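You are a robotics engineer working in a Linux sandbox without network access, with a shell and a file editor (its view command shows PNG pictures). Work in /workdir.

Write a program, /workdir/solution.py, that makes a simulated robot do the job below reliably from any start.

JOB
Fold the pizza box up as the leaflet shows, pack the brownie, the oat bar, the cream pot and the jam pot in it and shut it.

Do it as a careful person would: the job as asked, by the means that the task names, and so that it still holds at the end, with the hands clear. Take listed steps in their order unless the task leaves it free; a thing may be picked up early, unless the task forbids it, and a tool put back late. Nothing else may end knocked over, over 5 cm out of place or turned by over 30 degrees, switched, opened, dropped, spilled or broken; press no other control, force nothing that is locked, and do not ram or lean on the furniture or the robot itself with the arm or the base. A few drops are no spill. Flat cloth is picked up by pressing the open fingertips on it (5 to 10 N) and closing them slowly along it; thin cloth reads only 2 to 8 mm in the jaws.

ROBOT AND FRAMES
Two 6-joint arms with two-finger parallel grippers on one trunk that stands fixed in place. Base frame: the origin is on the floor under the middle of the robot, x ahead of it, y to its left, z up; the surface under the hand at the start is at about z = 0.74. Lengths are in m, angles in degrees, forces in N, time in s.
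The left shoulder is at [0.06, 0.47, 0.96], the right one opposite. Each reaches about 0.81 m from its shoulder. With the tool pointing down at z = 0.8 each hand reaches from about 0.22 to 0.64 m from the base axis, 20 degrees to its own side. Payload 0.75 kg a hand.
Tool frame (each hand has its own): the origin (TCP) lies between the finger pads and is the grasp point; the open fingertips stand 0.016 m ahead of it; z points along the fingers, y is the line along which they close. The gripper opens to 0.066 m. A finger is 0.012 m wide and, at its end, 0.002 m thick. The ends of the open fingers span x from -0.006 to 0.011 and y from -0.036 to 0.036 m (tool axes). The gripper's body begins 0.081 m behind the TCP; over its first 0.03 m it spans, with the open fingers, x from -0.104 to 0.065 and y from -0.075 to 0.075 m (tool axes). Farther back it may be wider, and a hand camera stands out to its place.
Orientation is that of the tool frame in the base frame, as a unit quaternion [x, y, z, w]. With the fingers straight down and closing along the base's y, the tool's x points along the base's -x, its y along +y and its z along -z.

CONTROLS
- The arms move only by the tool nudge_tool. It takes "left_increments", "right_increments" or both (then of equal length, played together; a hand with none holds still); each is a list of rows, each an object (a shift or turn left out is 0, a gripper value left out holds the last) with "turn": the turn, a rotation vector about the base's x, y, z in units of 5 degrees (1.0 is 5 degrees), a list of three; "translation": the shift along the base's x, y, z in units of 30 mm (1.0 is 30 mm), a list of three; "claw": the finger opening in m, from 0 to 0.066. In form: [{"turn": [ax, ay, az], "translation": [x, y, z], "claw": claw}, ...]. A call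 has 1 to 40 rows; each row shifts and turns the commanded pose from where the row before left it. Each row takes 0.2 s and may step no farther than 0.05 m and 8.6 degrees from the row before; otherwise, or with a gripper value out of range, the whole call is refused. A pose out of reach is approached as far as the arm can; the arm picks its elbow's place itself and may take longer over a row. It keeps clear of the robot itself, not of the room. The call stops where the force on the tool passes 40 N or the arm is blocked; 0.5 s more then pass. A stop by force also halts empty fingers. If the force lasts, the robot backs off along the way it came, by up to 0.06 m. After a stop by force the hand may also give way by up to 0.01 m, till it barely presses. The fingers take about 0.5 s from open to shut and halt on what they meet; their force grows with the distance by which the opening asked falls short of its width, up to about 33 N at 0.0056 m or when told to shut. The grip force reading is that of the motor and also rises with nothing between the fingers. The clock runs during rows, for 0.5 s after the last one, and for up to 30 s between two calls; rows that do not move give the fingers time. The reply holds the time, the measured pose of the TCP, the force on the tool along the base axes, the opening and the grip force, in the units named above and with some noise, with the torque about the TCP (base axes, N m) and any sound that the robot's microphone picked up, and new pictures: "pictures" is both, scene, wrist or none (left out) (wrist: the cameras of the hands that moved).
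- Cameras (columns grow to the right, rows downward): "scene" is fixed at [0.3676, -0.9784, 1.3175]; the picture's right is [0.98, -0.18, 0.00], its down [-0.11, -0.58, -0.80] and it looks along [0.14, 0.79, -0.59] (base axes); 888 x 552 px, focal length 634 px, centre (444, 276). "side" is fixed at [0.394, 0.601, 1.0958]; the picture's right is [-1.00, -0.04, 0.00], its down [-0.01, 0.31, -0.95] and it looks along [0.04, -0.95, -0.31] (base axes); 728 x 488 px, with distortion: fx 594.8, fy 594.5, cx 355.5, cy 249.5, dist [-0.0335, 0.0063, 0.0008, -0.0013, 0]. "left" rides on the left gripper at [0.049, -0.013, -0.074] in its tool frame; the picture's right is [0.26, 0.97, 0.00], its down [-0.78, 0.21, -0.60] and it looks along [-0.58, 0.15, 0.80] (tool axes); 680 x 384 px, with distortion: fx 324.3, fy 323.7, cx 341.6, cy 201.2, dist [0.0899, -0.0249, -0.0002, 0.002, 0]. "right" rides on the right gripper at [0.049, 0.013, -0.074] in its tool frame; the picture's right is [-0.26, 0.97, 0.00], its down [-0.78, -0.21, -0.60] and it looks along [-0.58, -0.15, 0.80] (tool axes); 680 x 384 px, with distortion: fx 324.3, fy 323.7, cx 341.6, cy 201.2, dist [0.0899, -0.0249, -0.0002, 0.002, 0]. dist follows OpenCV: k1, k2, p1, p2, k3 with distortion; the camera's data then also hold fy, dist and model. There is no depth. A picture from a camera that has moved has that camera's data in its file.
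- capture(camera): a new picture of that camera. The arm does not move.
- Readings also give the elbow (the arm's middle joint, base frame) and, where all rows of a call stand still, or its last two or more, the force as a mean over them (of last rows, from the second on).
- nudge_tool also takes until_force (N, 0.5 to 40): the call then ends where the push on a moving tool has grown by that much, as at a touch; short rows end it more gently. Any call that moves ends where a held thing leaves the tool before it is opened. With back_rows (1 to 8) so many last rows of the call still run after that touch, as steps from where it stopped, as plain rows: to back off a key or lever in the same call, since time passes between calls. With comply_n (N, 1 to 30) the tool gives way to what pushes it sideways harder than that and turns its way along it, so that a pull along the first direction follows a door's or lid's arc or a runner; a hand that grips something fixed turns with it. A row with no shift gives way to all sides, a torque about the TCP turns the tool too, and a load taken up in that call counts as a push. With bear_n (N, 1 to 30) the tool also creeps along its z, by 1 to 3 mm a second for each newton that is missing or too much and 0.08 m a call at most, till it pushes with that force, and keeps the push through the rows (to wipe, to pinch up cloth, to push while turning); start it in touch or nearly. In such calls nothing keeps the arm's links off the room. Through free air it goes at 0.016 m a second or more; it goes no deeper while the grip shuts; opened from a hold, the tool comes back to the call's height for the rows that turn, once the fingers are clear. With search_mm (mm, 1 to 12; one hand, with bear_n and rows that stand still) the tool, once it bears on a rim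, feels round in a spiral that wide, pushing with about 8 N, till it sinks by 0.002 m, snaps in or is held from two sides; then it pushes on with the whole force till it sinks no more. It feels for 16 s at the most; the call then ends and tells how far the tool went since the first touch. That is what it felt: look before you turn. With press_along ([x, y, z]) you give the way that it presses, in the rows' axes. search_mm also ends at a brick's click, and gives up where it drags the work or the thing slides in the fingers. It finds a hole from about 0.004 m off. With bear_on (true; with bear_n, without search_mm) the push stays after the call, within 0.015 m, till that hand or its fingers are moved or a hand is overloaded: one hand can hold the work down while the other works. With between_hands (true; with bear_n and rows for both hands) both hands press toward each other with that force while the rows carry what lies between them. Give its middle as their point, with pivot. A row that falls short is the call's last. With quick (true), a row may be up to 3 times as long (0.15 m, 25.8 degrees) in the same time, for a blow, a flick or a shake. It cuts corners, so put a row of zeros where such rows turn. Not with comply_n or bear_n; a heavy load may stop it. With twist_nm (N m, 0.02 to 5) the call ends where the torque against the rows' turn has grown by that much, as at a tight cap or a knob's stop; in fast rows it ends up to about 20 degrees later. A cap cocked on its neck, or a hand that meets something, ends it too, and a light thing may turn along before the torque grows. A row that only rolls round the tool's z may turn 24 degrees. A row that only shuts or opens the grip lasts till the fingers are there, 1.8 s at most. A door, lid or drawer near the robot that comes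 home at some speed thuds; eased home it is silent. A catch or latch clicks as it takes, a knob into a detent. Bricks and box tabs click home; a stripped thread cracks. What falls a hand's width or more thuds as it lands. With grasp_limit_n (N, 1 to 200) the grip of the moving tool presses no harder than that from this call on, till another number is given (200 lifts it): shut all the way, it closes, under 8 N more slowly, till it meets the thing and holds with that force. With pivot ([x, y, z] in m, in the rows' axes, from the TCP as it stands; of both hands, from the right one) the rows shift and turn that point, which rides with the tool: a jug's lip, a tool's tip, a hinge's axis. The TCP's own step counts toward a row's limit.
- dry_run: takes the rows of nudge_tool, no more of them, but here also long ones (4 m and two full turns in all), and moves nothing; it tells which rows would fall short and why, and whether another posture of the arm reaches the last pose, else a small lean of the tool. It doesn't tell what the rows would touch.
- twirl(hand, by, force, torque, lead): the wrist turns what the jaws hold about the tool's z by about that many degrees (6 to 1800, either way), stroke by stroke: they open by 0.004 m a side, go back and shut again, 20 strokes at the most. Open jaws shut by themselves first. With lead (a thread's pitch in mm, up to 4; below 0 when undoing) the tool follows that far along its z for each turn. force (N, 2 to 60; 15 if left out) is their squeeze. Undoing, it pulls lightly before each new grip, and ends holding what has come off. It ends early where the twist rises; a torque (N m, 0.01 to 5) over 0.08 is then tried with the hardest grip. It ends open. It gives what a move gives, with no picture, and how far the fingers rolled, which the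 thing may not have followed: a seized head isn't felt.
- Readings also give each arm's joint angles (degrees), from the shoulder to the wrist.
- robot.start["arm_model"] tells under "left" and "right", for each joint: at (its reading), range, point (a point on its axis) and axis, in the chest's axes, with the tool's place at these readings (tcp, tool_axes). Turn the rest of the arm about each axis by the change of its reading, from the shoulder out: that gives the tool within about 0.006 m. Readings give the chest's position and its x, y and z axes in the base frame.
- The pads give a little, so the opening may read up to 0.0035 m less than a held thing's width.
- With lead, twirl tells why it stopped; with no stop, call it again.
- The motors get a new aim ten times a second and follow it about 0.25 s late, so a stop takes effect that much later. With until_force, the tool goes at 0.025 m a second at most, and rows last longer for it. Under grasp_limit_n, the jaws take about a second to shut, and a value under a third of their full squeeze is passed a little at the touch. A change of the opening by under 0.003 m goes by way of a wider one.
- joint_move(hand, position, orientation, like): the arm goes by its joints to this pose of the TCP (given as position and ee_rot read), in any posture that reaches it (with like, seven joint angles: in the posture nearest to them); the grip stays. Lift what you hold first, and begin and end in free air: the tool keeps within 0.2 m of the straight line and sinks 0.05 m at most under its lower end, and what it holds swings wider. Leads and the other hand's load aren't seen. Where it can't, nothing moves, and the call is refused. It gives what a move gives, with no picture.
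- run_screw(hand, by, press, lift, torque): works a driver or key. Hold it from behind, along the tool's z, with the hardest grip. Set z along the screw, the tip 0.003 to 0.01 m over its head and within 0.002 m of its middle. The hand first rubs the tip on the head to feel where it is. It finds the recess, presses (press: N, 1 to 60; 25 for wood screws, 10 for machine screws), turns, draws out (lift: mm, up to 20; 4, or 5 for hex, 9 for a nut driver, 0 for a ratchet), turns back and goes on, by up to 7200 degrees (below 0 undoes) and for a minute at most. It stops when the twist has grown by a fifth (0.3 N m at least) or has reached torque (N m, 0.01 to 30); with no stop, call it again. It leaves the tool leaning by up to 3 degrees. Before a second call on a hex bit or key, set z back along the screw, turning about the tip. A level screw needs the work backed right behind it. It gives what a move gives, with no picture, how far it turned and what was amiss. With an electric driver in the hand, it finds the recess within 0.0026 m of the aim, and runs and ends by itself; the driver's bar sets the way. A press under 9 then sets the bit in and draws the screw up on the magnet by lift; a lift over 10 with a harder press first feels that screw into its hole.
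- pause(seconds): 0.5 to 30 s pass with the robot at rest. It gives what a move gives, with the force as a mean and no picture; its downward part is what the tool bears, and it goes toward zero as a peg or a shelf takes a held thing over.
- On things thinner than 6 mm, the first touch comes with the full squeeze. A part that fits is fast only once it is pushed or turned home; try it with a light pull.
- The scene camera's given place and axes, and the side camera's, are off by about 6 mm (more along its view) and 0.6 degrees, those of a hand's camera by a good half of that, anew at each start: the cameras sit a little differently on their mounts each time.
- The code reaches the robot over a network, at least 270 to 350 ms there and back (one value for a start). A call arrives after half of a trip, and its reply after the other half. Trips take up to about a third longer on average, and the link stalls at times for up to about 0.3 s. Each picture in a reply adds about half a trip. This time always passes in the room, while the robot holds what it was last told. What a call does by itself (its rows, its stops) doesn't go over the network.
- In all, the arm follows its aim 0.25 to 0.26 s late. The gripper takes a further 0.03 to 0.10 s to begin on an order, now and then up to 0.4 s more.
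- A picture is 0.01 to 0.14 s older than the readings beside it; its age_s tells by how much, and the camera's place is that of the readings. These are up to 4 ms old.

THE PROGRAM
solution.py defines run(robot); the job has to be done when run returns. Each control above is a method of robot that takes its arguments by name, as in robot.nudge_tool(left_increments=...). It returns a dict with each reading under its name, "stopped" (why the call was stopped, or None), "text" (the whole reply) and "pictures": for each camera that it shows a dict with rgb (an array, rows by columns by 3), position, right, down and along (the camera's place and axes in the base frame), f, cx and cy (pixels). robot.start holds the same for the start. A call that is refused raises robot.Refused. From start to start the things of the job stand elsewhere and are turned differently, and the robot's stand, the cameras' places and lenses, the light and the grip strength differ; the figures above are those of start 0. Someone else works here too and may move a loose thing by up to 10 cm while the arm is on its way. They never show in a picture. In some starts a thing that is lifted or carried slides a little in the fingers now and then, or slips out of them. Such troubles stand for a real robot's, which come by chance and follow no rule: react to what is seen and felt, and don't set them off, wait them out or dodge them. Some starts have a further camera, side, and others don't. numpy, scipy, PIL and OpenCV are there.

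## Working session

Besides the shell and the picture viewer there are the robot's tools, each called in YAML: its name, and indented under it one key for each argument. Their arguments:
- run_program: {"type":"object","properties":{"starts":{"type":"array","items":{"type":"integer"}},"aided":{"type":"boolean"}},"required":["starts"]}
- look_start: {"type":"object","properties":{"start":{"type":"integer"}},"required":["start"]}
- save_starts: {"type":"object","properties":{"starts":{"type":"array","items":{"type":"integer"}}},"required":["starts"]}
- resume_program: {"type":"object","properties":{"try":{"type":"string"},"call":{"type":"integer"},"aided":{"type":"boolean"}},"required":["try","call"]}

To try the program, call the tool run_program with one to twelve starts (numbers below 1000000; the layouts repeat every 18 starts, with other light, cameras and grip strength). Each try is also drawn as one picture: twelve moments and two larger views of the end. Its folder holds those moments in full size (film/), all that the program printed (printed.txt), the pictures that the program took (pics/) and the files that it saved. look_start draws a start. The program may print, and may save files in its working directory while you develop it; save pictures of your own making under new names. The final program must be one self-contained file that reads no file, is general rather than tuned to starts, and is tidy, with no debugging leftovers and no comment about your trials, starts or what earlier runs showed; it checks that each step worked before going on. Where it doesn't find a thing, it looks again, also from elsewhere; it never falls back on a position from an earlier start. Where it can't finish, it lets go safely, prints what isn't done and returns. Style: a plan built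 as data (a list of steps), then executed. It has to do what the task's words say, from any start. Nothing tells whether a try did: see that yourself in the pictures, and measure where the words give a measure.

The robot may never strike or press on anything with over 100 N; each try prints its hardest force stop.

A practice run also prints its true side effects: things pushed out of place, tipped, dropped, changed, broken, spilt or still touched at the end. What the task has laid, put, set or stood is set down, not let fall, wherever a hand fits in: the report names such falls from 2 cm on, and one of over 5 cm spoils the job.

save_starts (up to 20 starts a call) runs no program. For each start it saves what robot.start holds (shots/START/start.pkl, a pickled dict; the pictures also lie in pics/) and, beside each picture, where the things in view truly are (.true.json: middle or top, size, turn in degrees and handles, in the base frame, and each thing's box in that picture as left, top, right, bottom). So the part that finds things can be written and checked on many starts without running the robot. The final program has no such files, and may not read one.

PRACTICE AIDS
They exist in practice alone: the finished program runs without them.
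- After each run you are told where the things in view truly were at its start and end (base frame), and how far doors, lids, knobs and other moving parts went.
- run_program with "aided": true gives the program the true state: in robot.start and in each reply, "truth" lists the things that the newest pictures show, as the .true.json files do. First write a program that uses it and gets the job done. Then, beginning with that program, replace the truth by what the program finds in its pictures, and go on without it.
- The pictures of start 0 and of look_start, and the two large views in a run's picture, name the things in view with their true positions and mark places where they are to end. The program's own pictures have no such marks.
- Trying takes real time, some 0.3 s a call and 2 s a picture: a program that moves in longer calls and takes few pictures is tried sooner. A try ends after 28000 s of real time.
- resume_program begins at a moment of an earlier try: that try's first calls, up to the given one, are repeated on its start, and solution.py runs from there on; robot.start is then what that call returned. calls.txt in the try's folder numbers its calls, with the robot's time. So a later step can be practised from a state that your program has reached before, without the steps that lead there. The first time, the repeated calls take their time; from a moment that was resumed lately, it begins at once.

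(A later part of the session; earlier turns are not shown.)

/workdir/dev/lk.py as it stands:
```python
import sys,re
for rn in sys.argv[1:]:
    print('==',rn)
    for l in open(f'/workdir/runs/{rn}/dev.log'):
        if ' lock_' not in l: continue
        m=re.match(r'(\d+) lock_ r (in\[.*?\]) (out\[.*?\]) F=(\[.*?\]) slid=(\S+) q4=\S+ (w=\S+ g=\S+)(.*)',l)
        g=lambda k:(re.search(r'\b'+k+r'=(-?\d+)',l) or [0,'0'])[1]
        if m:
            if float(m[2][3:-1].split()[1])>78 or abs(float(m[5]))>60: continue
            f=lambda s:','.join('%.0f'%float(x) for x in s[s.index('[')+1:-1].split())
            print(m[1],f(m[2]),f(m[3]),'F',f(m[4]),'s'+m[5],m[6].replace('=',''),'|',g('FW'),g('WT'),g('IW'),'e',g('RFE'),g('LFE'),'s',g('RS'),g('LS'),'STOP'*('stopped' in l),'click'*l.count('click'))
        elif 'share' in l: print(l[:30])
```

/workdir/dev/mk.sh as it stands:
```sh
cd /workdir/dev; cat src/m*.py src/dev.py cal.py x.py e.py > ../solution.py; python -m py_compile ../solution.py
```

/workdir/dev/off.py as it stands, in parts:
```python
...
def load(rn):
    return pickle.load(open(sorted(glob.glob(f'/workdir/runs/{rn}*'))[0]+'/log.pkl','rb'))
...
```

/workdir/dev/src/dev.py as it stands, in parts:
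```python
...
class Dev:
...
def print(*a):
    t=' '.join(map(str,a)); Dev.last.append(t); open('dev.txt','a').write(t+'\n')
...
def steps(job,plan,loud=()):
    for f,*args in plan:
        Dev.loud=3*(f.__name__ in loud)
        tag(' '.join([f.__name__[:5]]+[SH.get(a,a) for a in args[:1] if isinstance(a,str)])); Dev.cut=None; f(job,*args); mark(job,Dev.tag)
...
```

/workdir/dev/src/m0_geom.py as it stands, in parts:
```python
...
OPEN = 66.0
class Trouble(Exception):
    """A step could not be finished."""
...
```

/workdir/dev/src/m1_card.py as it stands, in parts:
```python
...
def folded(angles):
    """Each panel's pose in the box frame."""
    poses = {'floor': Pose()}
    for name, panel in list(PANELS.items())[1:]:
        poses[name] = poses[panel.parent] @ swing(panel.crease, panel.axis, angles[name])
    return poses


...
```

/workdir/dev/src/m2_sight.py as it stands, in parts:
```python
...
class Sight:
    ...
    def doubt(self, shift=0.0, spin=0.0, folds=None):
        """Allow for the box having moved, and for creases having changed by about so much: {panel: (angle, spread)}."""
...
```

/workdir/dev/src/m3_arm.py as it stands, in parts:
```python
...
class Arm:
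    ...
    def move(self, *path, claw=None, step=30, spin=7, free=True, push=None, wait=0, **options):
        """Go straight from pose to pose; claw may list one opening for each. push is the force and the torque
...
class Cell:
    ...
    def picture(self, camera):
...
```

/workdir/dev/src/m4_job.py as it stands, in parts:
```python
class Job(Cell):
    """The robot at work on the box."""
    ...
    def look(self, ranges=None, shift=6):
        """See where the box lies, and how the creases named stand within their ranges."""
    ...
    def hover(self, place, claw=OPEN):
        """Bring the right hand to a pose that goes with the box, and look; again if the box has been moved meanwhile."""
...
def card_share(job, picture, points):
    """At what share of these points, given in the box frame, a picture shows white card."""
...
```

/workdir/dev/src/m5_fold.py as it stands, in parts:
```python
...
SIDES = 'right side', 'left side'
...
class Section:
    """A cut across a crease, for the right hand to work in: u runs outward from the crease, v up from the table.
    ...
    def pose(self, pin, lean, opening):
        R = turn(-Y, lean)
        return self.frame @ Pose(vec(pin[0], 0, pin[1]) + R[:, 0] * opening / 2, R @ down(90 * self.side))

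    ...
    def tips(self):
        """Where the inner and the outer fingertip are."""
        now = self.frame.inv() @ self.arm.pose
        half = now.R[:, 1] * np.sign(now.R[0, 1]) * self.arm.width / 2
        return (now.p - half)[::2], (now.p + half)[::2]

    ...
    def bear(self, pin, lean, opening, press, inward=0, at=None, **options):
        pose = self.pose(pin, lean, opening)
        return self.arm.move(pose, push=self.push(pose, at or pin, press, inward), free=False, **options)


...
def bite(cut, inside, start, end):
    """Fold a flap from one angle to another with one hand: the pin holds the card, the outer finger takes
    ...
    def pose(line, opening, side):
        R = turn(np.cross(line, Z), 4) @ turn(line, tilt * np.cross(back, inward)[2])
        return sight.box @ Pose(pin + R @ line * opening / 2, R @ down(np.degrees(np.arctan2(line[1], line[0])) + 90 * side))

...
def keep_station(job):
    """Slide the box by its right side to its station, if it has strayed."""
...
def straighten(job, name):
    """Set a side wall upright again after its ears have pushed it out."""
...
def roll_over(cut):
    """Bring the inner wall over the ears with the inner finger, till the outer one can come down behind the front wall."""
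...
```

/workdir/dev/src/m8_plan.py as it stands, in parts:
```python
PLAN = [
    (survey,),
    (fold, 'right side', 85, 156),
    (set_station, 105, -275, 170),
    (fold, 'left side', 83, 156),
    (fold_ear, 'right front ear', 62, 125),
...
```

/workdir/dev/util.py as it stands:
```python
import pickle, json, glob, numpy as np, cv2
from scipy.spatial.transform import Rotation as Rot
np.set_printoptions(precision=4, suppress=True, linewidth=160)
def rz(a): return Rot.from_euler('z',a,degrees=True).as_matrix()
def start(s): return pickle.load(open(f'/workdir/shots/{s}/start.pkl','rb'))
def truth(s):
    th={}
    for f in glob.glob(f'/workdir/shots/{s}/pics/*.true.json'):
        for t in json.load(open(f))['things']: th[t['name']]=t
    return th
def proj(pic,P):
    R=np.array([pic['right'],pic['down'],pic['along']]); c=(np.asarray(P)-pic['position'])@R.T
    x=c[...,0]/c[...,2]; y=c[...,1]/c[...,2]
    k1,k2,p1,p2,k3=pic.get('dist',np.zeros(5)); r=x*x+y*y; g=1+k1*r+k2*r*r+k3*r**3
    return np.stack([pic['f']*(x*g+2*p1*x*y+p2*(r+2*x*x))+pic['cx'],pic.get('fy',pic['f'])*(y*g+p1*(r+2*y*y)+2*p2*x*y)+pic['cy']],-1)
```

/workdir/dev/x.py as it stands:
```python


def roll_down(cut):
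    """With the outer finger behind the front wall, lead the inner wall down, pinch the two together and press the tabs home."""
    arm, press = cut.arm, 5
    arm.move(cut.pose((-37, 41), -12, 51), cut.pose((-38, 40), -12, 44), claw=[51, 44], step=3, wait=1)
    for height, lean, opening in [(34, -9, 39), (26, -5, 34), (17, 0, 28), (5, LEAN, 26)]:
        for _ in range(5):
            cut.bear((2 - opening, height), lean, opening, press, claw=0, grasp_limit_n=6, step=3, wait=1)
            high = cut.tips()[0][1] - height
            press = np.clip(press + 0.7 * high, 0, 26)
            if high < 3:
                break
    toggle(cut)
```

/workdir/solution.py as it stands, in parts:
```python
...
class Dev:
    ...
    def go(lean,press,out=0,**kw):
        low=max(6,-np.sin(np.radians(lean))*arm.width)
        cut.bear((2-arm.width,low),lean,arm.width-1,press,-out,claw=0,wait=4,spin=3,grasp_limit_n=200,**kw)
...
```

```bash
cd /workdir/dev; cat e_tog.py; echo ------; cat x_old3.py; echo -----; for r in 085 086 087; do python lk.py ${r}_start8 | tail -28; done
```

```text
LEAN=5
def toggle(cut):
    arm=cut.arm
    lead(cut,(-24,6),LEAN,25,6)
    for g in (8,11,14,17,20,200):
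        cut.bear((-21+(25-arm.width),7),LEAN,arm.width-3,-2,claw=0,wait=6,grasp_limit_n=g)
def main(robot):
    job=restore(robot,'080_start8',371); Dev.loud=3; tag('lock_')
    cut=Section(job,'front wall'); roll_over(cut); roll_down(cut)
------
def polar(angle):
    return vec(np.cos(np.radians(angle)), np.sin(np.radians(angle)))
def stance(cut,a,b,tilt,along_b=None):
    y=vec(a[0]-b[0],0,a[1]-b[1]); y[1]=np.sqrt(67.4**2-y@y); middle=30-y[1]/2 if along_b is None else along_b+y[1]/2; y=unit(y)
    up=turn(-Y,tilt)@Z; z=-unit(up-(up@y)*y); y=y*np.sign(np.cross(y,z)[0])
    return cut.frame@Pose(vec((a[0]+b[0])/2,middle,(a[1]+b[1])/2),np.array([np.cross(y,z),y,z]).T)
def both_tips(cut):
    now=cut.frame.inv()@cut.arm.pose; half=33.7*now.R[:,1]*np.sign(now.R[1,1])
    return now.p+half,now.p-half
def ridge(fw,wt): return vec(0,1.5)+43.1*polar(fw)+7*polar(fw+wt)
def on_hook(fw,wt,way,tilt,r):
    s=1 if way<180+tilt else -1
    return ridge(fw,wt)+(r+4.8*s)*polar(way)+1.5*polar(way-90)+4.8*s*polar(tilt)
def see_ridge(sight,picture,frame):
    u,x=np.meshgrid(np.arange(-16,28,0.25),np.arange(-50,-5,1.5))
    sight.mask_fingers(picture)
    pixels=picture.project((sight.eye(picture).inv()@frame)(np.dstack([u,x,np.sqrt(50.3**2-np.maximum(u,0)**2)+2])))
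    red,blue=(map_coordinates(picture.rgb[:,:,k].astype(float),[pixels[...,1],pixels[...,0]],order=1)+3 for k in(0,2))
    tint=np.median(np.log(red/blue),0)
    return u[0,np.argmax(tint>np.median(tint[:32])+0.11)]-0.8
def sweep(job,r=17):
    S=job.sight; arm=job.right; cut=Section(job,'front wall'); a,h=S.angles['front wall'],S.angles['inner wall']
    def free(fw,way,up=0,tilt=-5):
        A=on_hook(fw,0,way,tilt,r); B=vec(A[0]+20,max(A[1],ridge(fw,0)[1]+7))
        return stance(cut,A+[0,up],B+[0,up],tilt)
    job.hover(lambda: free(a,a+h,35)); Dev.cut=None
    arm.move(free(a,a+h,35),free(a,a+h,7),step=12); arm.settle(free(a,a+h,4))
    Dev.loud=3; Dev.show=FRONT+('right front ear','left front ear')+SIDES
    for A,H in[(a+2,h+12),(a+12,h+20),(77,h+28),(87,h+34)]:
        arm.move(free(A,A+H),step=4,wait=1); print(both_tips(cut))
def boxerr(job):
    b=Dev.th['pizza box']; B=job.sight.box; T=Pose(np.array(b['centre'])*1000,turn(Z,b['yaw']))
    print('     box at B,A',B.inv()(T([-32,-86,0]))[:2]-[-32,-86],B.inv()(T([32,-86,0]))[:2]-[32,-86],*both_tips(Section(job,'front wall')))
def seat(job,r=21):
    S=job.sight; arm=job.right; cut=Section(job,'front wall'); Dev.cut=None
    Dev.loud=3; Dev.show=FRONT+('right front ear','left front ear')+SIDES
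    A=both_tips(cut)[0][::2]
    for _ in range(4):
        u=see_ridge(S,job.picture('right'),cut.frame); b=both_tips(cut)[1]; B=vec(u,np.sqrt(50.1**2-max(u,0)**2)+3)
        print('ridge',u,b)
        if abs(b[0]-u)<1.3 and b[2]<B[1]+4: break
        arm.move(stance(cut,A,B+[0,2.5],-5),step=4,wait=1)
    mark(job,'over')
    def bear(A,B,tilt,H,V):
        p=stance(cut,A,B,tilt,b[1]); at=cut.frame([B[0],b[1],B[1]])
        arm.move(p,push=wrench(cut.frame.R@vec(-H,0,-V),at-p.p),free=False,wait=2,step=3); boxerr(job); mark(job,None)
    bear(A,B-[0,0.5],-5,0,0)
    bear(A,B-[0,0.5],-5,1,9)
    out=min(0,u-2)
    for wt,way,tilt,H,V,more in[(3,208,-5,3,13,0),(15,220,-5,5,19,0),(40,240,0,5,20,0),(60,262,6,2,16,0),(65,270,12,1,14,5),(65,270,12,1,14,10),(90,270,12,1,21,10),(90,270,12,1,26,10)]:
        bear(on_hook(90.5,wt,way,tilt,r)+[more+out,0],ridge(90.5,wt)+[out,1.4],tilt,H,V)
    p=arm.goal
    arm.move(p,push=np.zeros(6),free=False,wait=2); Dev.loud=0
    arm.move(p+cut.frame.R@vec(-8,0,8),p+cut.frame.R@vec(-15,0,70),step=12); snap(job); snap(job,'right'); print(tstr())
-----
== 085_start8
373 22,77 72,106 F 1,-1,3 s7 w58.1 g0 | 50 62 1 e 84 83 s 86 85  
374 6,66 57,94 F 1,-1,4 s7 w57.8 g0 | 49 83 2 e 83 82 s 86 85  
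375 -12,58 40,83 F 3,-3,-1 s7 w57.8 g0 | 62 91 3 e 85 85 s 85 84  
376 -16,59 38,77 F -4,6,2 s7 w57.8 g0 | 65 88 3 e 86 85 s 85 84  
377 -29,54 28,59 F -4,4,4 s5 w57.8 g0 | 76 88 4 e 95 97 s 85 84  
378 -36,45 22,38 F -4,2,4 s5 w58.1 g0 | 83 93 6 e 102 105 s 89 89  
379 -38,42 18,30 F -5,3,5 s5 w58.1 g1 | 86 95 6 e 103 107 s 91 92  
380 -34,41 6,32 F 8,-7,3 s9 w41.3 g7 | 86 94 10 e 89 105 s 89 92  
381 -34,39 6,33 F 9,-4,14 s9 w40.8 g6 | 86 92 14 e 89 105 s 89 92  
382 -34,39 6,33 F 4,-1,13 s9 w40.8 g5 | 86 91 15 e 89 104 s 89 92  
383 -34,39 6,33 F 6,-1,19 s9 w40.8 g5 | 86 91 15 e 89 103 s 89 92  
384 -34,38 6,33 F 4,0,20 s9 w40.6 g5 | 86 91 16 e 89 102 s 89 92  
385 -34,38 6,32 F 6,0,21 s9 w40.3 g5 | 86 91 18 e 89 101 s 89 92  
386 -40,11 -7,7 F 2,-0,5 s-4 w32.9 g4 | 88 90 56 e 89 89 s 89 89  
387 -37,3 -9,2 F 3,-1,8 s-5 w28.1 g6 | 88 97 56 e 90 90 s 90 90  
388 -31,3 -2,5 F -1,3,19 s1 w29.0 g7 | 88 97 55 e 90 90 s 90 90  
389 -31,3 -2,5 F 2,-2,2 s2 w29.0 g7 | 88 97 55 e 90 90 s 90 90  
390 -30,3 -2,5 F 1,-1,0 s2 w28.8 g11 | 88 97 55 e 90 90 s 90 90  
391 -28,3 -3,5 F 2,-1,0 s-0 w25.0 g12 | 88 97 61 e 90 90 s 90 90  
392 -26,3 -1,5 F -5,5,2 s2 w24.2 g16 | 88 95 64 e 90 90 s 90 90  
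393 -19,4 -2,5 F -2,3,3 s2 w17.3 g18 | 89 77 92 e 90 90 s 90 90  
394 -12,4 -3,5 F -5,6,3 s1 w9.1 g13 | 90 72 109 e 90 90 s 89 89  
== 086_start8
373 22,77 72,106 F 0,-0,3 s7 w58.1 g0 | 50 62 1 e 84 83 s 86 85  
374 7,65 57,94 F 1,-1,4 s7 w57.8 g0 | 48 83 2 e 84 83 s 86 85  
375 -8,60 42,89 F 5,-5,-3 s6 w57.8 g0 | 58 88 3 e 85 84 s 85 84  
376 -16,66 40,82 F -4,6,2 s-0 w57.8 g0 | 61 80 3 e 85 84 s 85 84  
377 -28,58 30,56 F -5,5,4 s-1 w58.1 g0 | 66 90 3 e 86 86 s 85 84  
378 -37,53 18,33 F -6,3,5 s-1 w58.3 g1 | 76 90 5 e 96 99 s 86 85  
379 -38,45 3,30 F 9,-7,3 s-1 w43.7 g0 | 77 97 7 e 95 99 s 90 90  
380 -40,42 0,32 F 7,-6,5 s-1 w41.3 g5 | 79 93 15 e 97 101 s 91 91  
381 -40,39 -0,32 F 2,-2,12 s-1 w40.6 g6 | 80 88 24 e 89 101 s 90 92  
382 -40,38 -0,32 F 2,-3,14 s-1 w40.3 g6 | 80 88 25 e 89 100 s 90 92  
383 -40,38 -0,32 F 1,-0,17 s-1 w40.3 g6 | 81 88 25 e 89 100 s 90 92  
384 -40,38 -1,32 F 0,0,19 s-1 w40.1 g6 | 81 86 28 e 89 100 s 90 92  
385 -40,37 -1,31 F -2,1,19 s-1 w39.6 g4 | 82 83 33 e 89 100 s 89 92  
386 -40,16 -7,13 F 1,-1,4 s-3 w33.1 g2 | 87 82 62 e 89 89 s 89 89  
387 -34,7 -11,7 F 1,-1,12 s-7 w23.5 g6 | 88 94 65 e 90 90 s 90 90  
388 -29,3 -4,6 F 1,-3,5 s-1 w25.4 g7 | 90 89 70 e 90 90 s 89 89  
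389 -23,6 2,9 F -0,0,-1 s4 w25.0 g7 | 90 89 70 e 90 90 s 89 89  
390 -22,6 3,10 F -1,0,0 s5 w24.7 g10 | 90 88 71 e 90 90 s 89 89  
391 -21,7 3,10 F 0,-1,-0 s6 w24.2 g12 | 91 86 73 e 90 90 s 89 89  
392 -19,7 3,11 F 1,-1,2 s6 w22.3 g14 | 91 82 80 e 90 90 s 89 89  
393 -12,8 -3,10 F -0,-1,4 s1 w9.1 g22 | 91 71 109 e 90 90 s 88 88  
394 -9,6 1,8 F -6,5,4 s4 w9.4 g22 | 91 71 109 e 90 90 s 88 88  
== 087_start8
373 22,77 72,106 F 0,-0,3 s7 w58.1 g0 | 50 62 1 e 84 83 s 86 85  
374 7,65 57,94 F 1,-1,4 s7 w57.8 g0 | 49 82 2 e 84 83 s 86 85  
375 -12,57 40,82 F 4,-4,-2 s7 w57.8 g0 | 63 92 3 e 85 85 s 85 84  
376 -17,60 38,79 F -4,6,2 s5 w57.8 g0 | 65 87 3 e 86 85 s 85 84  
377 -28,54 29,59 F -4,5,4 s5 w57.8 g0 | 75 88 4 e 93 96 s 85 84  
378 -36,46 22,38 F -5,4,5 s4 w58.1 g1 | 82 94 5 e 98 102 s 89 90  
379 -37,42 20,30 F -5,5,6 s4 w58.1 g1 | 84 96 6 e 99 103 s 91 91  
380 -36,40 7,31 F 9,-7,3 s6 w43.9 g0 | 85 95 10 e 89 102 s 90 92  
381 -36,39 4,33 F 7,-3,14 s6 w40.1 g5 | 85 93 15 e 89 101 s 90 92  
382 -36,38 4,32 F 3,1,12 s6 w40.1 g4 | 85 92 16 e 89 101 s 90 92  
383 -36,38 4,32 F 0,2,18 s6 w39.8 g5 | 85 92 17 e 89 100 s 90 92  
384 -36,37 4,31 F 5,-1,19 s6 w39.6 g4 | 85 91 20 e 89 99 s 89 92  
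385 -38,16 -6,12 F 4,-1,8 s-1 w32.4 g3 | 88 98 44 e 90 90 s 90 90  
386 -33,4 -7,4 F 5,-5,-2 s-3 w25.2 g6 | 88 98 59 e 90 90 s 90 90  
387 -29,3 -2,6 F 2,-3,6 s-0 w26.4 g7 | 89 97 59 e 90 90 s 90 90  
388 -28,3 -2,6 F 2,-1,-1 s-0 w26.2 g10 | 89 97 60 e 90 90 s 90 90  
389 -28,3 -2,6 F 2,-2,-1 s-0 w26.2 g11 | 89 97 60 e 90 90 s 90 90  
390 -28,4 2,14 F 4,-4,2 s-0 w31.9 g12 | 91 93 63 e 91 90 s 90 90  
391 -29,4 -4,6 F -3,3,2 s-2 w24.7 g10 | 88 94 65 e 90 90 s 90 90  
392 -28,3 1,13 F 6,-5,1 s-2 w30.5 g11 | 91 87 72 e 92 92 s 89 89  
393 -27,4 -4,6 F -3,4,4 s-2 w23.0 g11 | 88 89 73 e 90 90 s 89 89  
394 -23,5 -2,3 F -6,4,6 s3 w21.6 g10 | 88 88 74 e 90 90 s 89 89  
395 -24,3 -1,6 F 4,-6,-1 s2 w23.0 g11 | 90 85 76 e 90 90 s 89 89  
396 -25,6 -5,1 F -4,3,20 s1 w20.4 g11 | 88 85 78 e 90 90 s 89 89  
397 -20,5 -4,1 F -13,0,26 s1 w16.6 g10 | 89 76 93 e 90 90 s 89 89  
398 -15,5 -1,1 F -19,-0,28 s4 w14.6 g10 | 89 73 98 e 90 90 s 89 89  
399 -15,3 -0,5 F 4,-3,-0 s3 w14.6 g10 | 90 70 102 e 90 90 s 88 88  
```

```bash
cd /workdir/dev; for s in 7 15; do echo == $s; cut -c1-200 ../runs/080_start$s/dev.log | head -30; done; for s in 0 2 5 7 8 10 11 12 13 15 16 17; do grep -h '^edge' ../runs/080_start$s/dev.log | sed "s/^/$s /"; done
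```

```text
== 7
MARK 11 surve t=27
edge 276
31 fold RS r in[-17.4   4.6] out[28.3 43.8] F=[-6. -3.  5.] slid=9 q4=20,104 w=60.2 g=0 stopped in row 5 (right hand): the force on the tool passed its limit at 40 N (t  
  see 34 fold RS  RS=32/32 box=[ 517. -222.  177.] e=[ 8.3 -1.3] t=65
TROUBLE 42 fold RS the right hand cannot reach [ 449. -219.  749.]
END RS=96 box=[ 508. -221.  741.] 177.0 tilt=0
== 15
MARK 11 surve t=30
edge 228
  see 35 fold RS  RS=-0/0 box=[ 346. -206.  179.] e=[-1.3  1.7] t=69
  see 56 fold RS  RS=1/0 box=[ 346. -206.  179.] e=[-1.3  1.7] t=103
  see 80 fold RS  RS=1/0 box=[ 346. -206.  179.] e=[-1.3  1.5] t=140
  see 104 fold RS  RS=2/0 box=[ 346. -206.  179.] e=[-1.2  1.6] t=176
  see 128 fold RS  RS=2/0 box=[ 346. -206.  179.] e=[-1.2  1.5] t=213
  see 152 fold RS  RS=1/0 box=[ 346. -206.  179.] e=[-1.1  1.6] t=250
  see 176 fold RS  RS=1/0 box=[ 346. -206.  179.] e=[-1.2  1.7] t=286
  see 200 fold RS  RS=1/0 box=[ 346. -206.  179.] e=[-1.2  1.8] t=322
  see 224 fold RS  RS=1/0 box=[ 346. -206.  179.] e=[-1.1  1.7] t=359
TROUBLE 224 fold RS the right side does not stay up
END  box=[ 347. -208.  742.] 179.0 tilt=0
0 edge 332
2 edge 252
5 edge 284
7 edge 276
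8 edge 208
10 edge 332
11 edge 264
12 edge 224
13 edge 216
15 edge 228
16 edge 268
17 edge 272
```

```bash
cd /workdir/dev; python v.py 080_15 2 700 10-15:r 33-36:s 34-35:r; python - <<'E'
import json,glob
for s in range(18):
    f=glob.glob(f'/workdir/shots/{s}/pics/*scene*.true.json') or glob.glob(f'/workdir/shots/{s}/*scene*.true.json')
    if not f: print(s,'none'); continue
    t=json.load(open(f[0])); t=t if isinstance(t,list) else t.get('things',t)
    print(s,[(a['name'],a.get('centre') or a.get('top'),a.get('yaw'),a.get('size')) for a in t if a['name'] in('pizza box','table') or 'table' in a['name']])
E
```

```text
0 [('pizza box', [0.462, -0.25, 0.741], 169.0, [0.173, 0.183, 0.003])]
1 [('pizza box', [0.468, -0.283, 0.741], 177.0, [0.173, 0.183, 0.003])]
2 [('pizza box', [0.492, -0.311, 0.741], 145.0, [0.173, 0.183, 0.003])]
3 [('pizza box', [0.446, -0.155, 0.741], -164.0, [0.173, 0.183, 0.003])]
4 [('pizza box', [0.397, -0.193, 0.741], -155.0, [0.173, 0.183, 0.003])]
5 [('pizza box', [0.423, -0.178, 0.741], 151.0, [0.173, 0.183, 0.003])]
6 [('pizza box', [0.422, -0.286, 0.741], 169.0, [0.173, 0.183, 0.003])]
7 [('pizza box', [0.506, -0.222, 0.741], 178.0, [0.173, 0.183, 0.003])]
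8 [('pizza box', [0.384, -0.217, 0.741], -175.0, [0.173, 0.183, 0.003])]
9 [('pizza box', [0.337, -0.196, 0.741], -149.0, [0.173, 0.183, 0.003])]
10 [('pizza box', [0.468, -0.289, 0.741], -161.0, [0.173, 0.183, 0.003])]
11 [('pizza box', [0.438, -0.229, 0.741], 147.0, [0.173, 0.183, 0.003])]
12 [('pizza box', [0.476, -0.22, 0.741], -179.0, [0.173, 0.183, 0.003])]
13 [('pizza box', [0.431, -0.146, 0.741], -169.0, [0.173, 0.183, 0.003])]
14 [('pizza box', [0.362, -0.245, 0.741], -159.0, [0.173, 0.183, 0.003])]
15 [('pizza box', [0.36, -0.21, 0.741], 178.0, [0.173, 0.183, 0.003])]
16 [('pizza box', [0.453, -0.215, 0.741], 176.0, [0.173, 0.183, 0.003])]
17 [('pizza box', [0.421, -0.285, 0.741], 171.0, [0.173, 0.183, 0.003])]
```

View /workdir/dev/a.png

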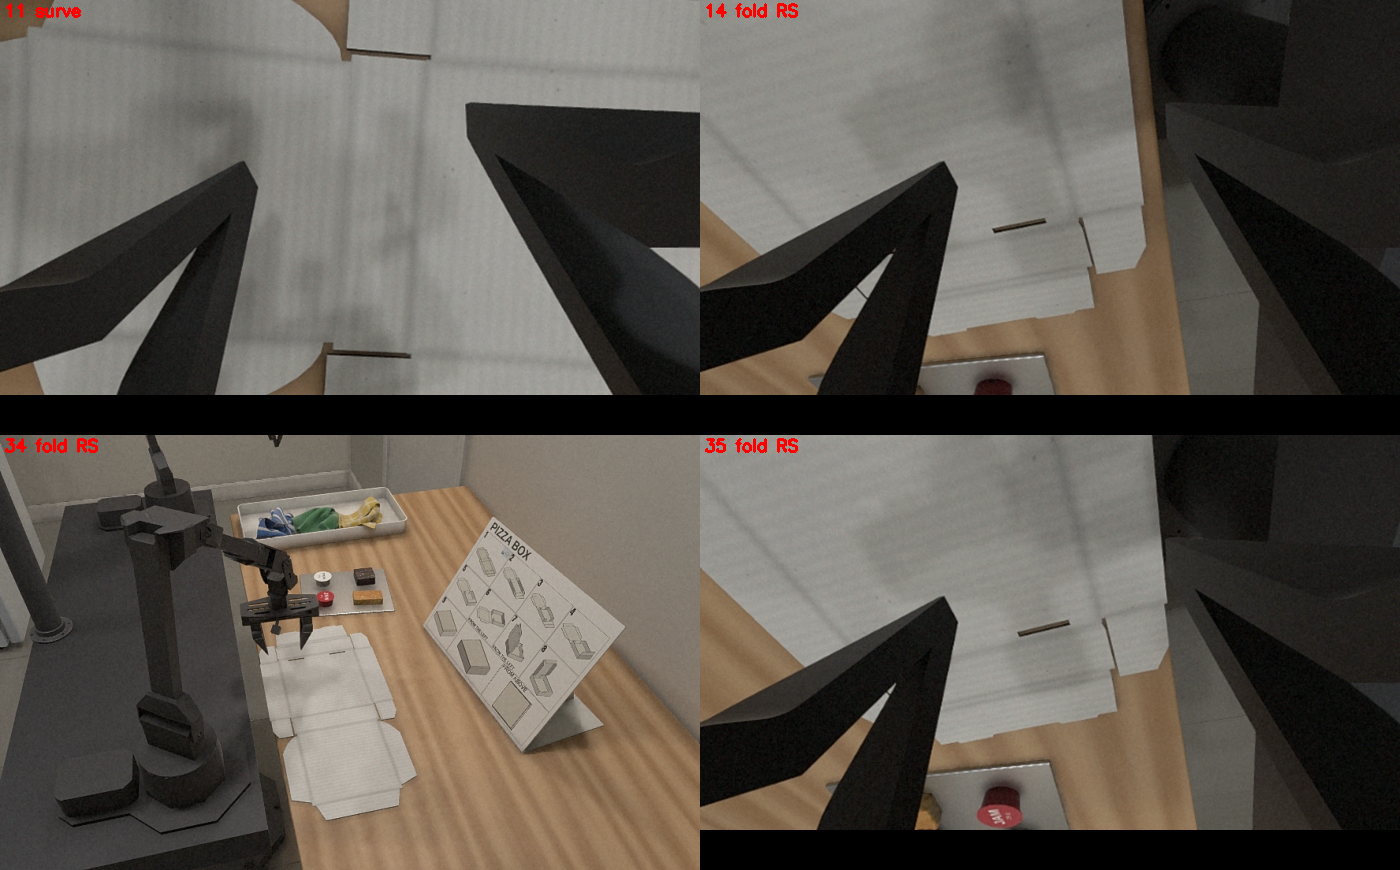

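```bash
cd /workdir/dev; python - <<'E'
import re
s=open('src/m5_fold.py').read()
i=s.index('def roll_down(cut):')
s=s[:i]+'''def roll_down(cut):
    """With the outer finger behind the front wall, lead the inner wall down past the ears in a light pinch."""
    arm, press = cut.arm, 5
    arm.move(cut.pose((-37, 41), -12, 51), cut.pose((-38, 40), -12, 44), claw=[51, 44], step=3, wait=1)
    for height, lean, opening in [(34, -9, 39), (26, -5, 34), (17, 0, 28), (5, 7, 26)]:
        for _ in range(5):
            cut.bear((2 - opening, height), lean, opening, press, claw=0, grasp_limit_n=6, step=3, wait=1)
            high = cut.tips()[0][1] - height
            press = np.clip(press + 0.7 * high, 0, 26)
            if high < 3:
                break


def pinch_home(cut):
    """Pinch the two walls together, rocking the hand till the inner one has scraped over the floor; press the tabs home and let go."""
    arm = cut.arm
    for lean, press, outward in [(7, -2, 0), (7, -2, 0), (18, -2, 0), (6, -2, 0), (18, -2, 0), (6, -2, 0), (-14, 10, 0), (-14, 22, 12), (-14, 22, 18), (7, -2, 0)]:
        pin = 2 - arm.width, max(6, -np.sin(np.radians(lean)) * arm.width)
        cut.bear(pin, lean, arm.width - 1, press, -outward, (2, 0) if lean < 0 else pin, claw=0, grasp_limit_n=200, spin=3, wait=4)
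        if arm.width < 13 or arm.width > 31 and lean < 10:
            break
    if arm.width < 16:
        for press in (14, 22, 0):
            cut.bear((-7.4, 11), 0, 8.5, press, wait=3)
    arm.move(arm.goal, claw=arm.width + 11, wait=3, free=False)
    arm.move(arm.goal + 60 * Z, cut.pose((-25, 85), 0, OPEN), claw=[arm.claw, OPEN], step=12)


def lock_front(job):
    """Roll the front wall over the ears and lock its tabs in the floor. Left unlocked, it would lean out over the table."""
    sight = job.sight
    for _ in range(4):
        for side in SIDES:
            straighten(job, side)
        cut = Section(job, 'front wall')
        roll_over(cut)
        roll_down(cut)
        pinch_home(cut)
        sight.doubt(folds={'front wall': (89.5, 0.5), 'wall top': (81, 1), 'inner wall': (99, 1), 'right front ear': (88, 2), 'left front ear': (88, 2)})
        job.look({side: (80, 94) for side in SIDES}, 12)
        leaning = folded({**sight.angles, 'front wall': 55})['front wall'](np.mgrid[-70:71:7, -133:-120:3, 0:1].reshape(3, -1).T)
        if card_share(job, job.picture('right'), leaning) < 0.4:
            return
        sight.doubt(folds={'front wall': (50, 1), 'wall top': (55, 1), 'inner wall': (12, 1), 'right front ear': (84, 2), 'left front ear': (84, 2)})
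        job.look({'front wall': (35, 75), 'wall top': (10, 75), 'inner wall': (-2, 70)}, 6)
        keep_station(job)
    raise Trouble('the tabs do not stay in their slots')
'''
open('src/m5_fold.py','w').write(s)
E
cp x.py x_old4.py; : > x.py
cat > e.py <<'E'
def main(robot):
    job=Job(robot); Dev.th={t['name']:t for t in robot.start['truth']}
    steps(job,PLAN[:1]); print('edge',job.edge)
    steps(job,[(fold,'right side',20,156)],('fold',))
E
cat >> x.py <<'E'
def fold(job, name, least, most):
    sight = job.sight
    cut = Section(job, name)
    job.hover(lambda: cut.pose((-25, 85), 0, OPEN))
    bite(cut, 17.4, 0, 63)
E
sh mk.sh; python - <<'E'
import numpy as np
print(min(22,60.5-43.3+0.087*0))
E
```

```text
17.200000000000003
```

run_program:
  starts: [15,14,0]
  aided: true

```text
start 15: the program ran to its end; ended at 72 s after 34 calls; force stops 0; side effects: none; picture: runs/089_start15/film.png
truly, at the start (base frame, m): pizza box middle [0.36, -0.21, 0.741], turned 178.0 degrees; brownie middle [0.532, 0.143, 0.757], turned -94.0 degrees; pizza box inside top [0.36, -0.211, 0.743], turned 178.0 degrees; oat bar middle [0.516, 0.052, 0.755], turned -11.0 degrees; cream pot middle [0.423, 0.159, 0.755], turned -98.0 degrees; jam pot middle [0.41, 0.069, 0.755], turned -98.0 degrees; pizza box back wall middle [0.356, -0.323, 0.741], turned to -0.0 degrees (shut 90.0, open 0.0); pizza box right side middle [0.252, -0.206, 0.741], turned to 0.0 degrees (shut 90.0, open 0.0); pizza box left side middle [0.468, -0.213, 0.741], turned to 0.0 degrees (shut 90.0, open 0.0); pizza box front wall middle [0.364, -0.096, 0.741], turned to -0.0 degrees (shut 90.0, open 0.0); pizza box wall top middle [0.365, -0.072, 0.741], turned to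 0.0 degrees (shut 90.0, open 0.0); pizza box right back ear middle [0.248, -0.318, 0.741], turned to 0.0 degrees (shut 90.0, open 0.0); pizza box left back ear middle [0.464, -0.326, 0.741], turned to 0.0 degrees (shut 90.0, open 0.0); pizza box right front ear middle [0.256, -0.091, 0.741], turned to -0.0 degrees (shut 90.0, open 0.0); pizza box left front ear middle [0.472, -0.098, 0.741], turned to -0.0 degrees (shut 90.0, open 0.0); pizza box inner wall middle [0.366, -0.047, 0.741], turned to 0.0 degrees (shut 90.0, open 0.0)
truly, at the end (base frame, m): pizza box middle [0.36, -0.21, 0.741], turned 178.0 degrees; brownie middle [0.532, 0.143, 0.757], turned -94.0 degrees; pizza box inside top [0.36, -0.211, 0.743], turned 178.0 degrees; oat bar middle [0.516, 0.052, 0.755], turned -11.0 degrees; cream pot middle [0.423, 0.159, 0.755], turned -98.0 degrees; jam pot middle [0.41, 0.069, 0.755], turned -98.0 degrees; pizza box right side middle [0.252, -0.206, 0.741], turned to 0.0 degrees (shut 90.0, open 0.0); pizza box right front ear middle [0.256, -0.091, 0.741], turned to -0.0 degrees (shut 90.0, open 0.0); pizza box right back ear middle [0.248, -0.318, 0.741], turned to 0.0 degrees (shut 90.0, open 0.0); pizza box front wall middle [0.364, -0.096, 0.741], turned to -0.0 degrees (shut 90.0, open 0.0); pizza box wall top middle [0.365, -0.072, 0.741], turned to 0.0 degrees (shut 90.0, open 0.0); pizza box back wall middle [0.356, -0.323, 0.741], turned to -0.0 degrees (shut 90.0, open 0.0); pizza box inner wall middle [0.366, -0.047, 0.741], turned to 0.0 degrees (shut 90.0, open 0.0); pizza box left side middle [0.468, -0.213, 0.741], turned to 0.0 degrees (shut 90.0, open 0.0); blue tea towel middle [0.35, 0.445, 0.767], its own corners [[0.409, 0.524,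 0.75], [0.359, 0.477, 0.745], [0.268, 0.362, 0.746], [0.385, 0.455, 0.773]], 19% lying open; pizza box left front ear middle [0.472, -0.098, 0.741], turned to -0.0 degrees (shut 90.0, open 0.0)
truly, parts that move: pizza box back wall turns from 90 (shut) to 0 (open) degrees: -0 at the start, -0 to -0 on the way, -0 at the end; pizza box right side turns from 90 (shut) to 0 (open) degrees: 0 at the start, 0 to 0 on the way, 0 at the end; pizza box left side turns from 90 (shut) to 0 (open) degrees: 0 at the start, 0 to 0 on the way, 0 at the end; pizza box front wall turns from 90 (shut) to 0 (open) degrees: -0 at the start, -0 to -0 on the way, -0 at the end; pizza box wall top turns from 90 (shut) to 0 (open) degrees: 0 at the start, 0 to 0 on the way, 0 at the end; pizza box right back ear turns from 90 (shut) to 0 (open) degrees: 0 at the start, 0 to 0 on the way, 0 at the end; pizza box left back ear turns from 90 (shut) to 0 (open) degrees: 0 at the start, 0 to 0 on the way, 0 at the end; pizza box right front ear turns from 90 (shut) to 0 (open) degrees: -0 at the start, -0 to -0 on the way, -0 at the end
MARK 33 fold RS t=71
END  box=[ 360. -210.  741.] 178.0 tilt=0

start 14: the program ran to its end; ended at 72 s after 32 calls; force stops 1, the hardest at 48 N; side effects: none; picture: runs/089_start14/film.png
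truly, at the start (base frame, m): pizza box middle [0.362, -0.245, 0.741], turned -159.0 degrees; brownie middle [0.461, 0.231, 0.757], turned -67.0 degrees; pizza box inside top [0.363, -0.247, 0.743], turned -159.0 degrees; oat bar middle [0.489, 0.142, 0.755], turned 16.0 degrees; cream pot middle [0.357, 0.195, 0.755], turned -71.0 degrees; jam pot middle [0.387, 0.11, 0.755], turned -71.0 degrees; pizza box front wall middle [0.321, -0.14, 0.741], turned to -0.0 degrees (shut 90.0, open 0.0); pizza box left side middle [0.463, -0.206, 0.741], turned to 0.0 degrees (shut 90.0, open 0.0); pizza box wall top middle [0.312, -0.116, 0.741], turned to 0.0 degrees (shut 90.0, open 0.0); pizza box left front ear middle [0.42, -0.098, 0.741], turned to -0.0 degrees (shut 90.0, open 0.0); pizza box inner wall middle [0.303, -0.094, 0.741], turned to 0.0 degrees (shut 90.0, open 0.0); pizza box right side middle [0.261, -0.285, 0.741], turned to 0.0 degrees (shut 90.0, open 0.0); pizza box right front ear middle [0.219, -0.177, 0.741], turned to -0.0 degrees (shut 90.0, open 0.0); pizza box back wall middle [0.404, -0.351, 0.741], turned to -0.0 degrees (shut 90.0, open 0.0); pizza box left back ear middle [0.504, -0.31, 0.741], turned to 0.0 degrees (shut 90.0, open 0.0); pizza box right back ear middle [0.303, -0.389, 0.741], turned to 0.0 degrees (shut 90.0, open 0.0)
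truly, at the end (base frame, m): pizza box middle [0.363, -0.245, 0.741], turned -159.0 degrees; brownie middle [0.461, 0.231, 0.757], turned -67.0 degrees; pizza box inside top [0.364, -0.246, 0.743], turned -159.0 degrees; oat bar middle [0.489, 0.142, 0.755], turned 16.0 degrees; cream pot middle [0.357, 0.195, 0.755], turned -71.0 degrees; jam pot middle [0.387, 0.11, 0.755], turned -71.0 degrees; pizza box right side middle [0.265, -0.283, 0.753], turned to 31.7 degrees (shut 90.0, open 0.0); pizza box right front ear middle [0.223, -0.176, 0.753], turned to 0.0 degrees (shut 90.0, open 0.0); pizza box right back ear middle [0.307, -0.388, 0.753], turned to 0.1 degrees (shut 90.0, open 0.0); pizza box front wall middle [0.322, -0.139, 0.742], turned to 0.0 degrees (shut 90.0, open 0.0); pizza box back wall middle [0.404, -0.35, 0.742], turned to 0.1 degrees (shut 90.0, open 0.0); pizza box wall top middle [0.312, -0.116, 0.742], turned to -0.0 degrees (shut 90.0, open 0.0); pizza box inner wall middle [0.303, -0.093, 0.742], turned to -0.0 degrees (shut 90.0, open 0.0); pizza box left side middle [0.464, -0.205, 0.742], turned to 0.0 degrees (shut 90.0, open 0.0); blue tea towel middle [0.35, 0.444, 0.767], its own corners [[0.409, 0.524, 0.75], [0.359, 0.477, 0.745], [0.268, 0.362, 0.746], [0.385, 0.455, 0.773]], 19% lying open; pizza box right lid wing middle [0.353, -0.489, 0.742], turned to 0.0 degrees (shut 90.0, open 0.0)
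truly, parts that move: pizza box front wall turns from 90 (shut) to 0 (open) degrees: -0 at the start, -0 to -0 on the way, 0 at the end; pizza box left side turns from 90 (shut) to 0 (open) degrees: 0 at the start, 0 to 0 on the way, 0 at the end; pizza box wall top turns from 90 (shut) to 0 (open) degrees: 0 at the start, 0 to 0 on the way, -0 at the end; pizza box left front ear turns from 90 (shut) to 0 (open) degrees: -0 at the start, -0 to -0 on the way, -0 at the end; pizza box inner wall turns from 90 (shut) to 0 (open) degrees: 0 at the start, 0 to 0 on the way, -0 at the end; pizza box right side turns from 90 (shut) to 0 (open) degrees: 0 at the start, 0 to 60.3 on the way, 31.7 at the end; pizza box right front ear turns from 90 (shut) to 0 (open) degrees: -0 at the start, -0 to -0 on the way, 0 at the end; pizza box back wall turns from 90 (shut) to 0 (open) degrees: -0 at the start, -0 to 0.2 on the way, 0.1 at the end
MARK 31 fold RS t=71
END RS=32 box=[ 363. -245.  741.] -159.0 tilt=0

start 0: the program ran to its end; ended at 72 s after 33 calls; force stops 1, the hardest at 40 N; side effects: none; picture: runs/089_start0/film.png
truly, at the start (base frame, m): pizza box middle [0.462, -0.25, 0.741], turned 169.0 degrees; brownie middle [0.557, 0.09, 0.757], turned -98.0 degrees; pizza box inside top [0.462, -0.252, 0.743], turned 169.0 degrees; oat bar middle [0.535, 0.0, 0.755], turned -15.0 degrees; cream pot middle [0.449, 0.113, 0.755], turned -102.0 degrees; jam pot middle [0.431, 0.025, 0.755], turned -102.0 degrees; pizza box right side middle [0.356, -0.23, 0.741], turned to 0.0 degrees (shut 90.0, open 0.0); pizza box right front ear middle [0.378, -0.116, 0.741], turned to -0.0 degrees (shut 90.0, open 0.0); pizza box front wall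 middle [0.484, -0.139, 0.741], turned to -0.0 degrees (shut 90.0, open 0.0); pizza box wall top middle [0.488, -0.114, 0.741], turned to 0.0 degrees (shut 90.0, open 0.0); pizza box right back ear middle [0.335, -0.34, 0.741], turned to 0.0 degrees (shut 90.0, open 0.0); pizza box back wall middle [0.441, -0.361, 0.741], turned to -0.0 degrees (shut 90.0, open 0.0); pizza box inner wall middle [0.493, -0.09, 0.741], turned to 0.0 degrees (shut 90.0, open 0.0); snack tray middle [0.494, 0.057, 0.742], turned -102.0 degrees; pizza box left side middle [0.569, -0.27, 0.741], turned to 0.0 degrees (shut 90.0, open 0.0); pizza box left front ear middle [0.59, -0.157, 0.741], turned to -0.0 degrees (shut 90.0, open 0.0)
truly, at the end (base frame, m): pizza box middle [0.462, -0.25, 0.741], turned 169.0 degrees; brownie middle [0.557, 0.09, 0.757], turned -98.0 degrees; pizza box inside top [0.462, -0.252, 0.743], turned 169.0 degrees; oat bar middle [0.535, 0.0, 0.755], turned -15.0 degrees; cream pot middle [0.449, 0.113, 0.755], turned -102.0 degrees; jam pot middle [0.431, 0.025, 0.755], turned -102.0 degrees; pizza box right side middle [0.359, -0.231, 0.753], turned to 31.2 degrees (shut 90.0, open 0.0); pizza box right front ear middle [0.38, -0.117, 0.753], turned to 0.0 degrees (shut 90.0, open 0.0); pizza box right back ear middle [0.338, -0.341, 0.753], turned to 0.1 degrees (shut 90.0, open 0.0); pizza box front wall middle [0.483, -0.139, 0.742], turned to 0.3 degrees (shut 90.0, open 0.0); pizza box back wall middle [0.441, -0.361, 0.742], turned to 0.1 degrees (shut 90.0, open 0.0); pizza box wall top middle [0.487, -0.114, 0.742], turned to -0.0 degrees (shut 90.0, open 0.0); pizza box inner wall middle [0.492, -0.09, 0.742], turned to -0.0 degrees (shut 90.0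, open 0.0); pizza box left side middle [0.568, -0.27, 0.741], turned to -0.0 degrees (shut 90.0, open 0.0); pizza box right lid wing middle [0.324, -0.452, 0.742], turned to 0.0 degrees (shut 90.0, open 0.0); pizza box left front ear middle [0.589, -0.157, 0.742], turned to 0.2 degrees (shut 90.0, open 0.0)
truly, parts that move: pizza box right side turns from 90 (shut) to 0 (open) degrees: 0 at the start, 0 to 59.8 on the way, 31.2 at the end; pizza box right front ear turns from 90 (shut) to 0 (open) degrees: -0 at the start, -0 to -0 on the way, 0 at the end; pizza box front wall turns from 90 (shut) to 0 (open) degrees: -0 at the start, -0 to 0.3 on the way, 0.3 at the end; pizza box wall top turns from 90 (shut) to 0 (open) degrees: 0 at the start, 0 to 0 on the way, -0 at the end; pizza box right back ear turns from 90 (shut) to 0 (open) degrees: 0 at the start, 0 to 0.1 on the way, 0.1 at the end; pizza box back wall turns from 90 (shut) to 0 (open) degrees: -0 at the start, -0 to 0.1 on the way, 0.1 at the end; pizza box inner wall turns from 90 (shut) to 0 (open) degrees: 0 at the start, 0 to 0 on the way, -0 at the end; pizza box left side turns from 90 (shut) to 0 (open) degrees: 0 at the start, 0 to 0 on the way, -0 at the end
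MARK 32 fold RS t=71
END RS=31 box=[ 462. -250.  741.] 169.0 tilt=0
```

```bash
cd /workdir/dev; for s in 15 14; do echo == $s; cut -c1-150 ../runs/089_start$s/dev.log | sed -n 3,22p; done; python v.py 089_15 3 500 18-26:r
```

```text
== 15
12 fold RS r in[-25.5  84.3] out[40.5 84.8] F=[-1. -1.  3.] slid=-1 q4=0,47 w=66.0 g=0    box=[ 360. -210.  741.] 178.0 tilt=0
15 fold RS r in[-17.4  18.2] out[48.4 13.4] F=[-2. -2.  3.] slid=-2 q4=-7,31 w=66.0 g=0    box=[ 360. -210.  741.] 178.0 tilt=0
16 fold RS r in[-17.1  15.9] out[48.7 11. ] F=[-2. -2.  3.] slid=-2 q4=-7,31 w=66.0 g=0    box=[ 360. -210.  741.] 178.0 tilt=0
17 fold RS r in[-16.8  15.7] out[49.  10.8] F=[-1. -1.  3.] slid=-2 q4=-7,31 w=66.0 g=0    box=[ 360. -210.  741.] 178.0 tilt=0
18 fold RS r in[-16.6  15.4] out[49.2 10.6] F=[-2. -1.  2.] slid=-2 q4=-7,31 w=66.0 g=0    box=[ 360. -210.  741.] 178.0 tilt=0
19 fold RS r in[-16.4  15.4] out[49.4 10.6] F=[-2. -1.  3.] slid=-2 q4=-7,31 w=66.0 g=0    box=[ 360. -210.  741.] 178.0 tilt=0
20 fold RS r in[-12.6   8.9] out[53.3  9. ] F=[4. 5. 2.] slid=-2 q4=-1,33 w=66.0 g=0    box=[ 360. -210.  741.] 178.0 tilt=0
21 fold RS r in[-10.7  10.7] out[55.2 13.9] F=[ 2.  2. -1.] slid=-2 q4=2,36 w=66.0 g=0    box=[ 360. -210.  741.] 178.0 tilt=0
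22 fold RS r in[-4.8 13.2] out[40.4 15.5] F=[4. 4. 1.] slid=-2 q4=2,37 w=45.3 g=0    box=[ 360. -210.  741.] 178.0 tilt=0
23 fold RS r in[-11.2  12.6] out[33.9 17.1] F=[5. 5. 2.] slid=-2 q4=6,40 w=45.3 g=0    box=[ 360. -210.  741.] 178.0 tilt=0
24 fold RS r in[-9.  11.4] out[39.7 16.6] F=[-3. -2.  0.] slid=-2 q4=6,40 w=49.0 g=0    box=[ 360. -210.  741.] 178.0 tilt=0
25 fold RS r in[-8.8  7.6] out[40.1 10.7] F=[-5. -4. -3.] slid=-2 q4=3,37 w=49.0 g=0    box=[ 360. -210.  741.] 178.0 tilt=0
26 fold RS r in[-8.   9.5] out[23.8 11. ] F=[ 1.  2. -1.] slid=-2 q4=2,37 w=31.9 g=0    box=[ 360. -210.  741.] 178.0 tilt=0
27 fold RS r in[-36.5  12.1] out[-8.6 15.7] F=[4. 5. 2.] slid=-2 q4=8,43 w=28.1 g=0    box=[ 360. -210.  741.] 178.0 tilt=0
28 fold RS r in[-36.5   8.2] out[-11.  17.] F=[5. 5. 3.] slid=-2 q4=16,55 w=27.0 g=0    box=[ 360. -210.  741.] 178.0 tilt=0
29 fold RS r in[-28.3   7.3] out[-6.5 23.2] F=[7. 4. 2.] slid=-2 q4=23,72 w=27.0 g=0    box=[ 360. -210.  741.] 178.0 tilt=0
30 fold RS r in[-18.6  12.3] out[-0.6 28.2] F=[5. 4. 1.] slid=-2 q4=25,77 w=24.0 g=0    box=[ 360. -210.  741.] 178.0 tilt=0
32 fold RS r in[-15.1   9.2] out[11.4 33.6] F=[-6. -5. -5.] slid=-2 q4=25,78 w=36.0 g=0    box=[ 360. -210.  741.] 178.0 tilt=0
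33 fold RS r in[-28.7 100.9] out[ 37.3 100.9] F=[-4. -6. -2.] slid=-2 q4=1,50 w=66.0 g=0    box=[ 360. -210.  741.] 178.0 tilt=0
MARK 33 fold RS t=71
== 14
12 fold RS r in[-25.6  87.1] out[40.5 87.6] F=[-2. -0.  4.] slid=1 q4=6,46 w=66.1 g=0    box=[ 362. -245.  741.] -159.0 tilt=0
15 fold RS r in[-17.6  18.5] out[48.4 13.5] F=[-3. -1.  4.] slid=-1 q4=-0,24 w=66.1 g=0    box=[ 362. -245.  741.] -159.0 tilt=0
16 fold RS r in[-17.1  11. ] out[48.8  6.2] F=[-2. -1.  4.] slid=-1 q4=0,23 w=66.1 g=0    box=[ 362. -245.  741.] -159.0 tilt=0
17 fold RS r in[-16.6   4.6] out[49.4 -0.1] F=[-1. -1.  4.] slid=-1 q4=-0,22 w=66.1 g=0    box=[ 362. -245.  741.] -159.0 tilt=0
18 fold RS r in[-15.5   3.3] out[50.  -1.4] F=[-0. -2. 16.] slid=-1 q4=0,21 w=65.7 g=0    box=[ 362. -245.  741.] -159.0 tilt=0
19 fold RS r in[-15.1   1.4] out[51.   0.7] F=[ 6.  0. 21.] slid=-1 q4=4,26 w=66.1 g=0    box=[ 362. -245.  741.] -159.0 tilt=0
20 fold RS r in[-15.    1.3] out[50.4 -1.4] F=[-8. -2. 31.] slid=-1 q4=2,23 w=65.4 g=0    box=[ 362. -245.  741.] -159.0 tilt=0
21 fold RS r in[-14.5   1.5] out[42.8 -1.1] F=[ 4.  2. 28.] slid=-1 q4=2,23 w=57.4 g=8    box=[ 362. -245.  741.] -159.0 tilt=0
22 fold RS r in[-14.6   1.5] out[42.8  1.1] F=[ 8.  2. 25.] slid=-1 q4=4,26 w=57.4 g=8   RS=3 box=[ 362. -245.  741.] -159.0 tilt=0
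23 fold RS r in[-15.    1.6] out[46.2  1.4] F=[-5. -1. 30.] slid=-1 q4=4,27 w=61.2 g=0   RS=1 box=[ 362. -245.  741.] -159.0 tilt=0
24 fold RS r in[-14.7   1.5] out[46.5 -1.1] F=[-5. -2. 25.] slid=-1 q4=2,23 w=61.2 g=0   RS=1 box=[ 362. -245.  741.] -159.0 tilt=0
25 fold RS r in[-14.7   1.3] out[42.6 -1.2] F=[13.  1. 28.] slid=-1 q4=2,23 w=57.4 g=9   RS=2 box=[ 362. -245.  741.] -159.0 tilt=0
26 fold RS r in[-14.9   1.9] out[41.2  9.3] F=[16.  3. 31.] slid=-1 q4=8,38 w=56.6 g=8   RS=15 box=[ 362. -245.  741.] -159.0 tilt=0
27 fold RS r in[-15.1   2.7] out[35.9 22.5] F=[16.  3. 31.] slid=-1 q4=12,56 w=54.7 g=8   RS=34 box=[ 362. -245.  741.] -159.0 tilt=0
28 fold RS r in[-16.1   4. ] out[21.5 37.3] F=[17.  3. 34.] slid=-1 q4=14,81 w=50.2 g=3   RS=60 box=[ 362. -245.  741.] -159.0 tilt=0
30 fold RS r in[-16.    4.3] out[25.  41.7] F=[-4. -0.  5.] slid=-2 q4=14,82 w=55.5 g=0 stopped in row 5 (right hand): the force on the tool passed it
31 fold RS r in[-24.9  85.8] out[41.2 86.4] F=[-7. -2. -2.] slid=-2 q4=4,46 w=66.1 g=0   RS=32 box=[ 363. -245.  741.] -159.0 tilt=0
MARK 31 fold RS t=71
END RS=32 box=[ 363. -245.  741.] -159.0 tilt=0
```

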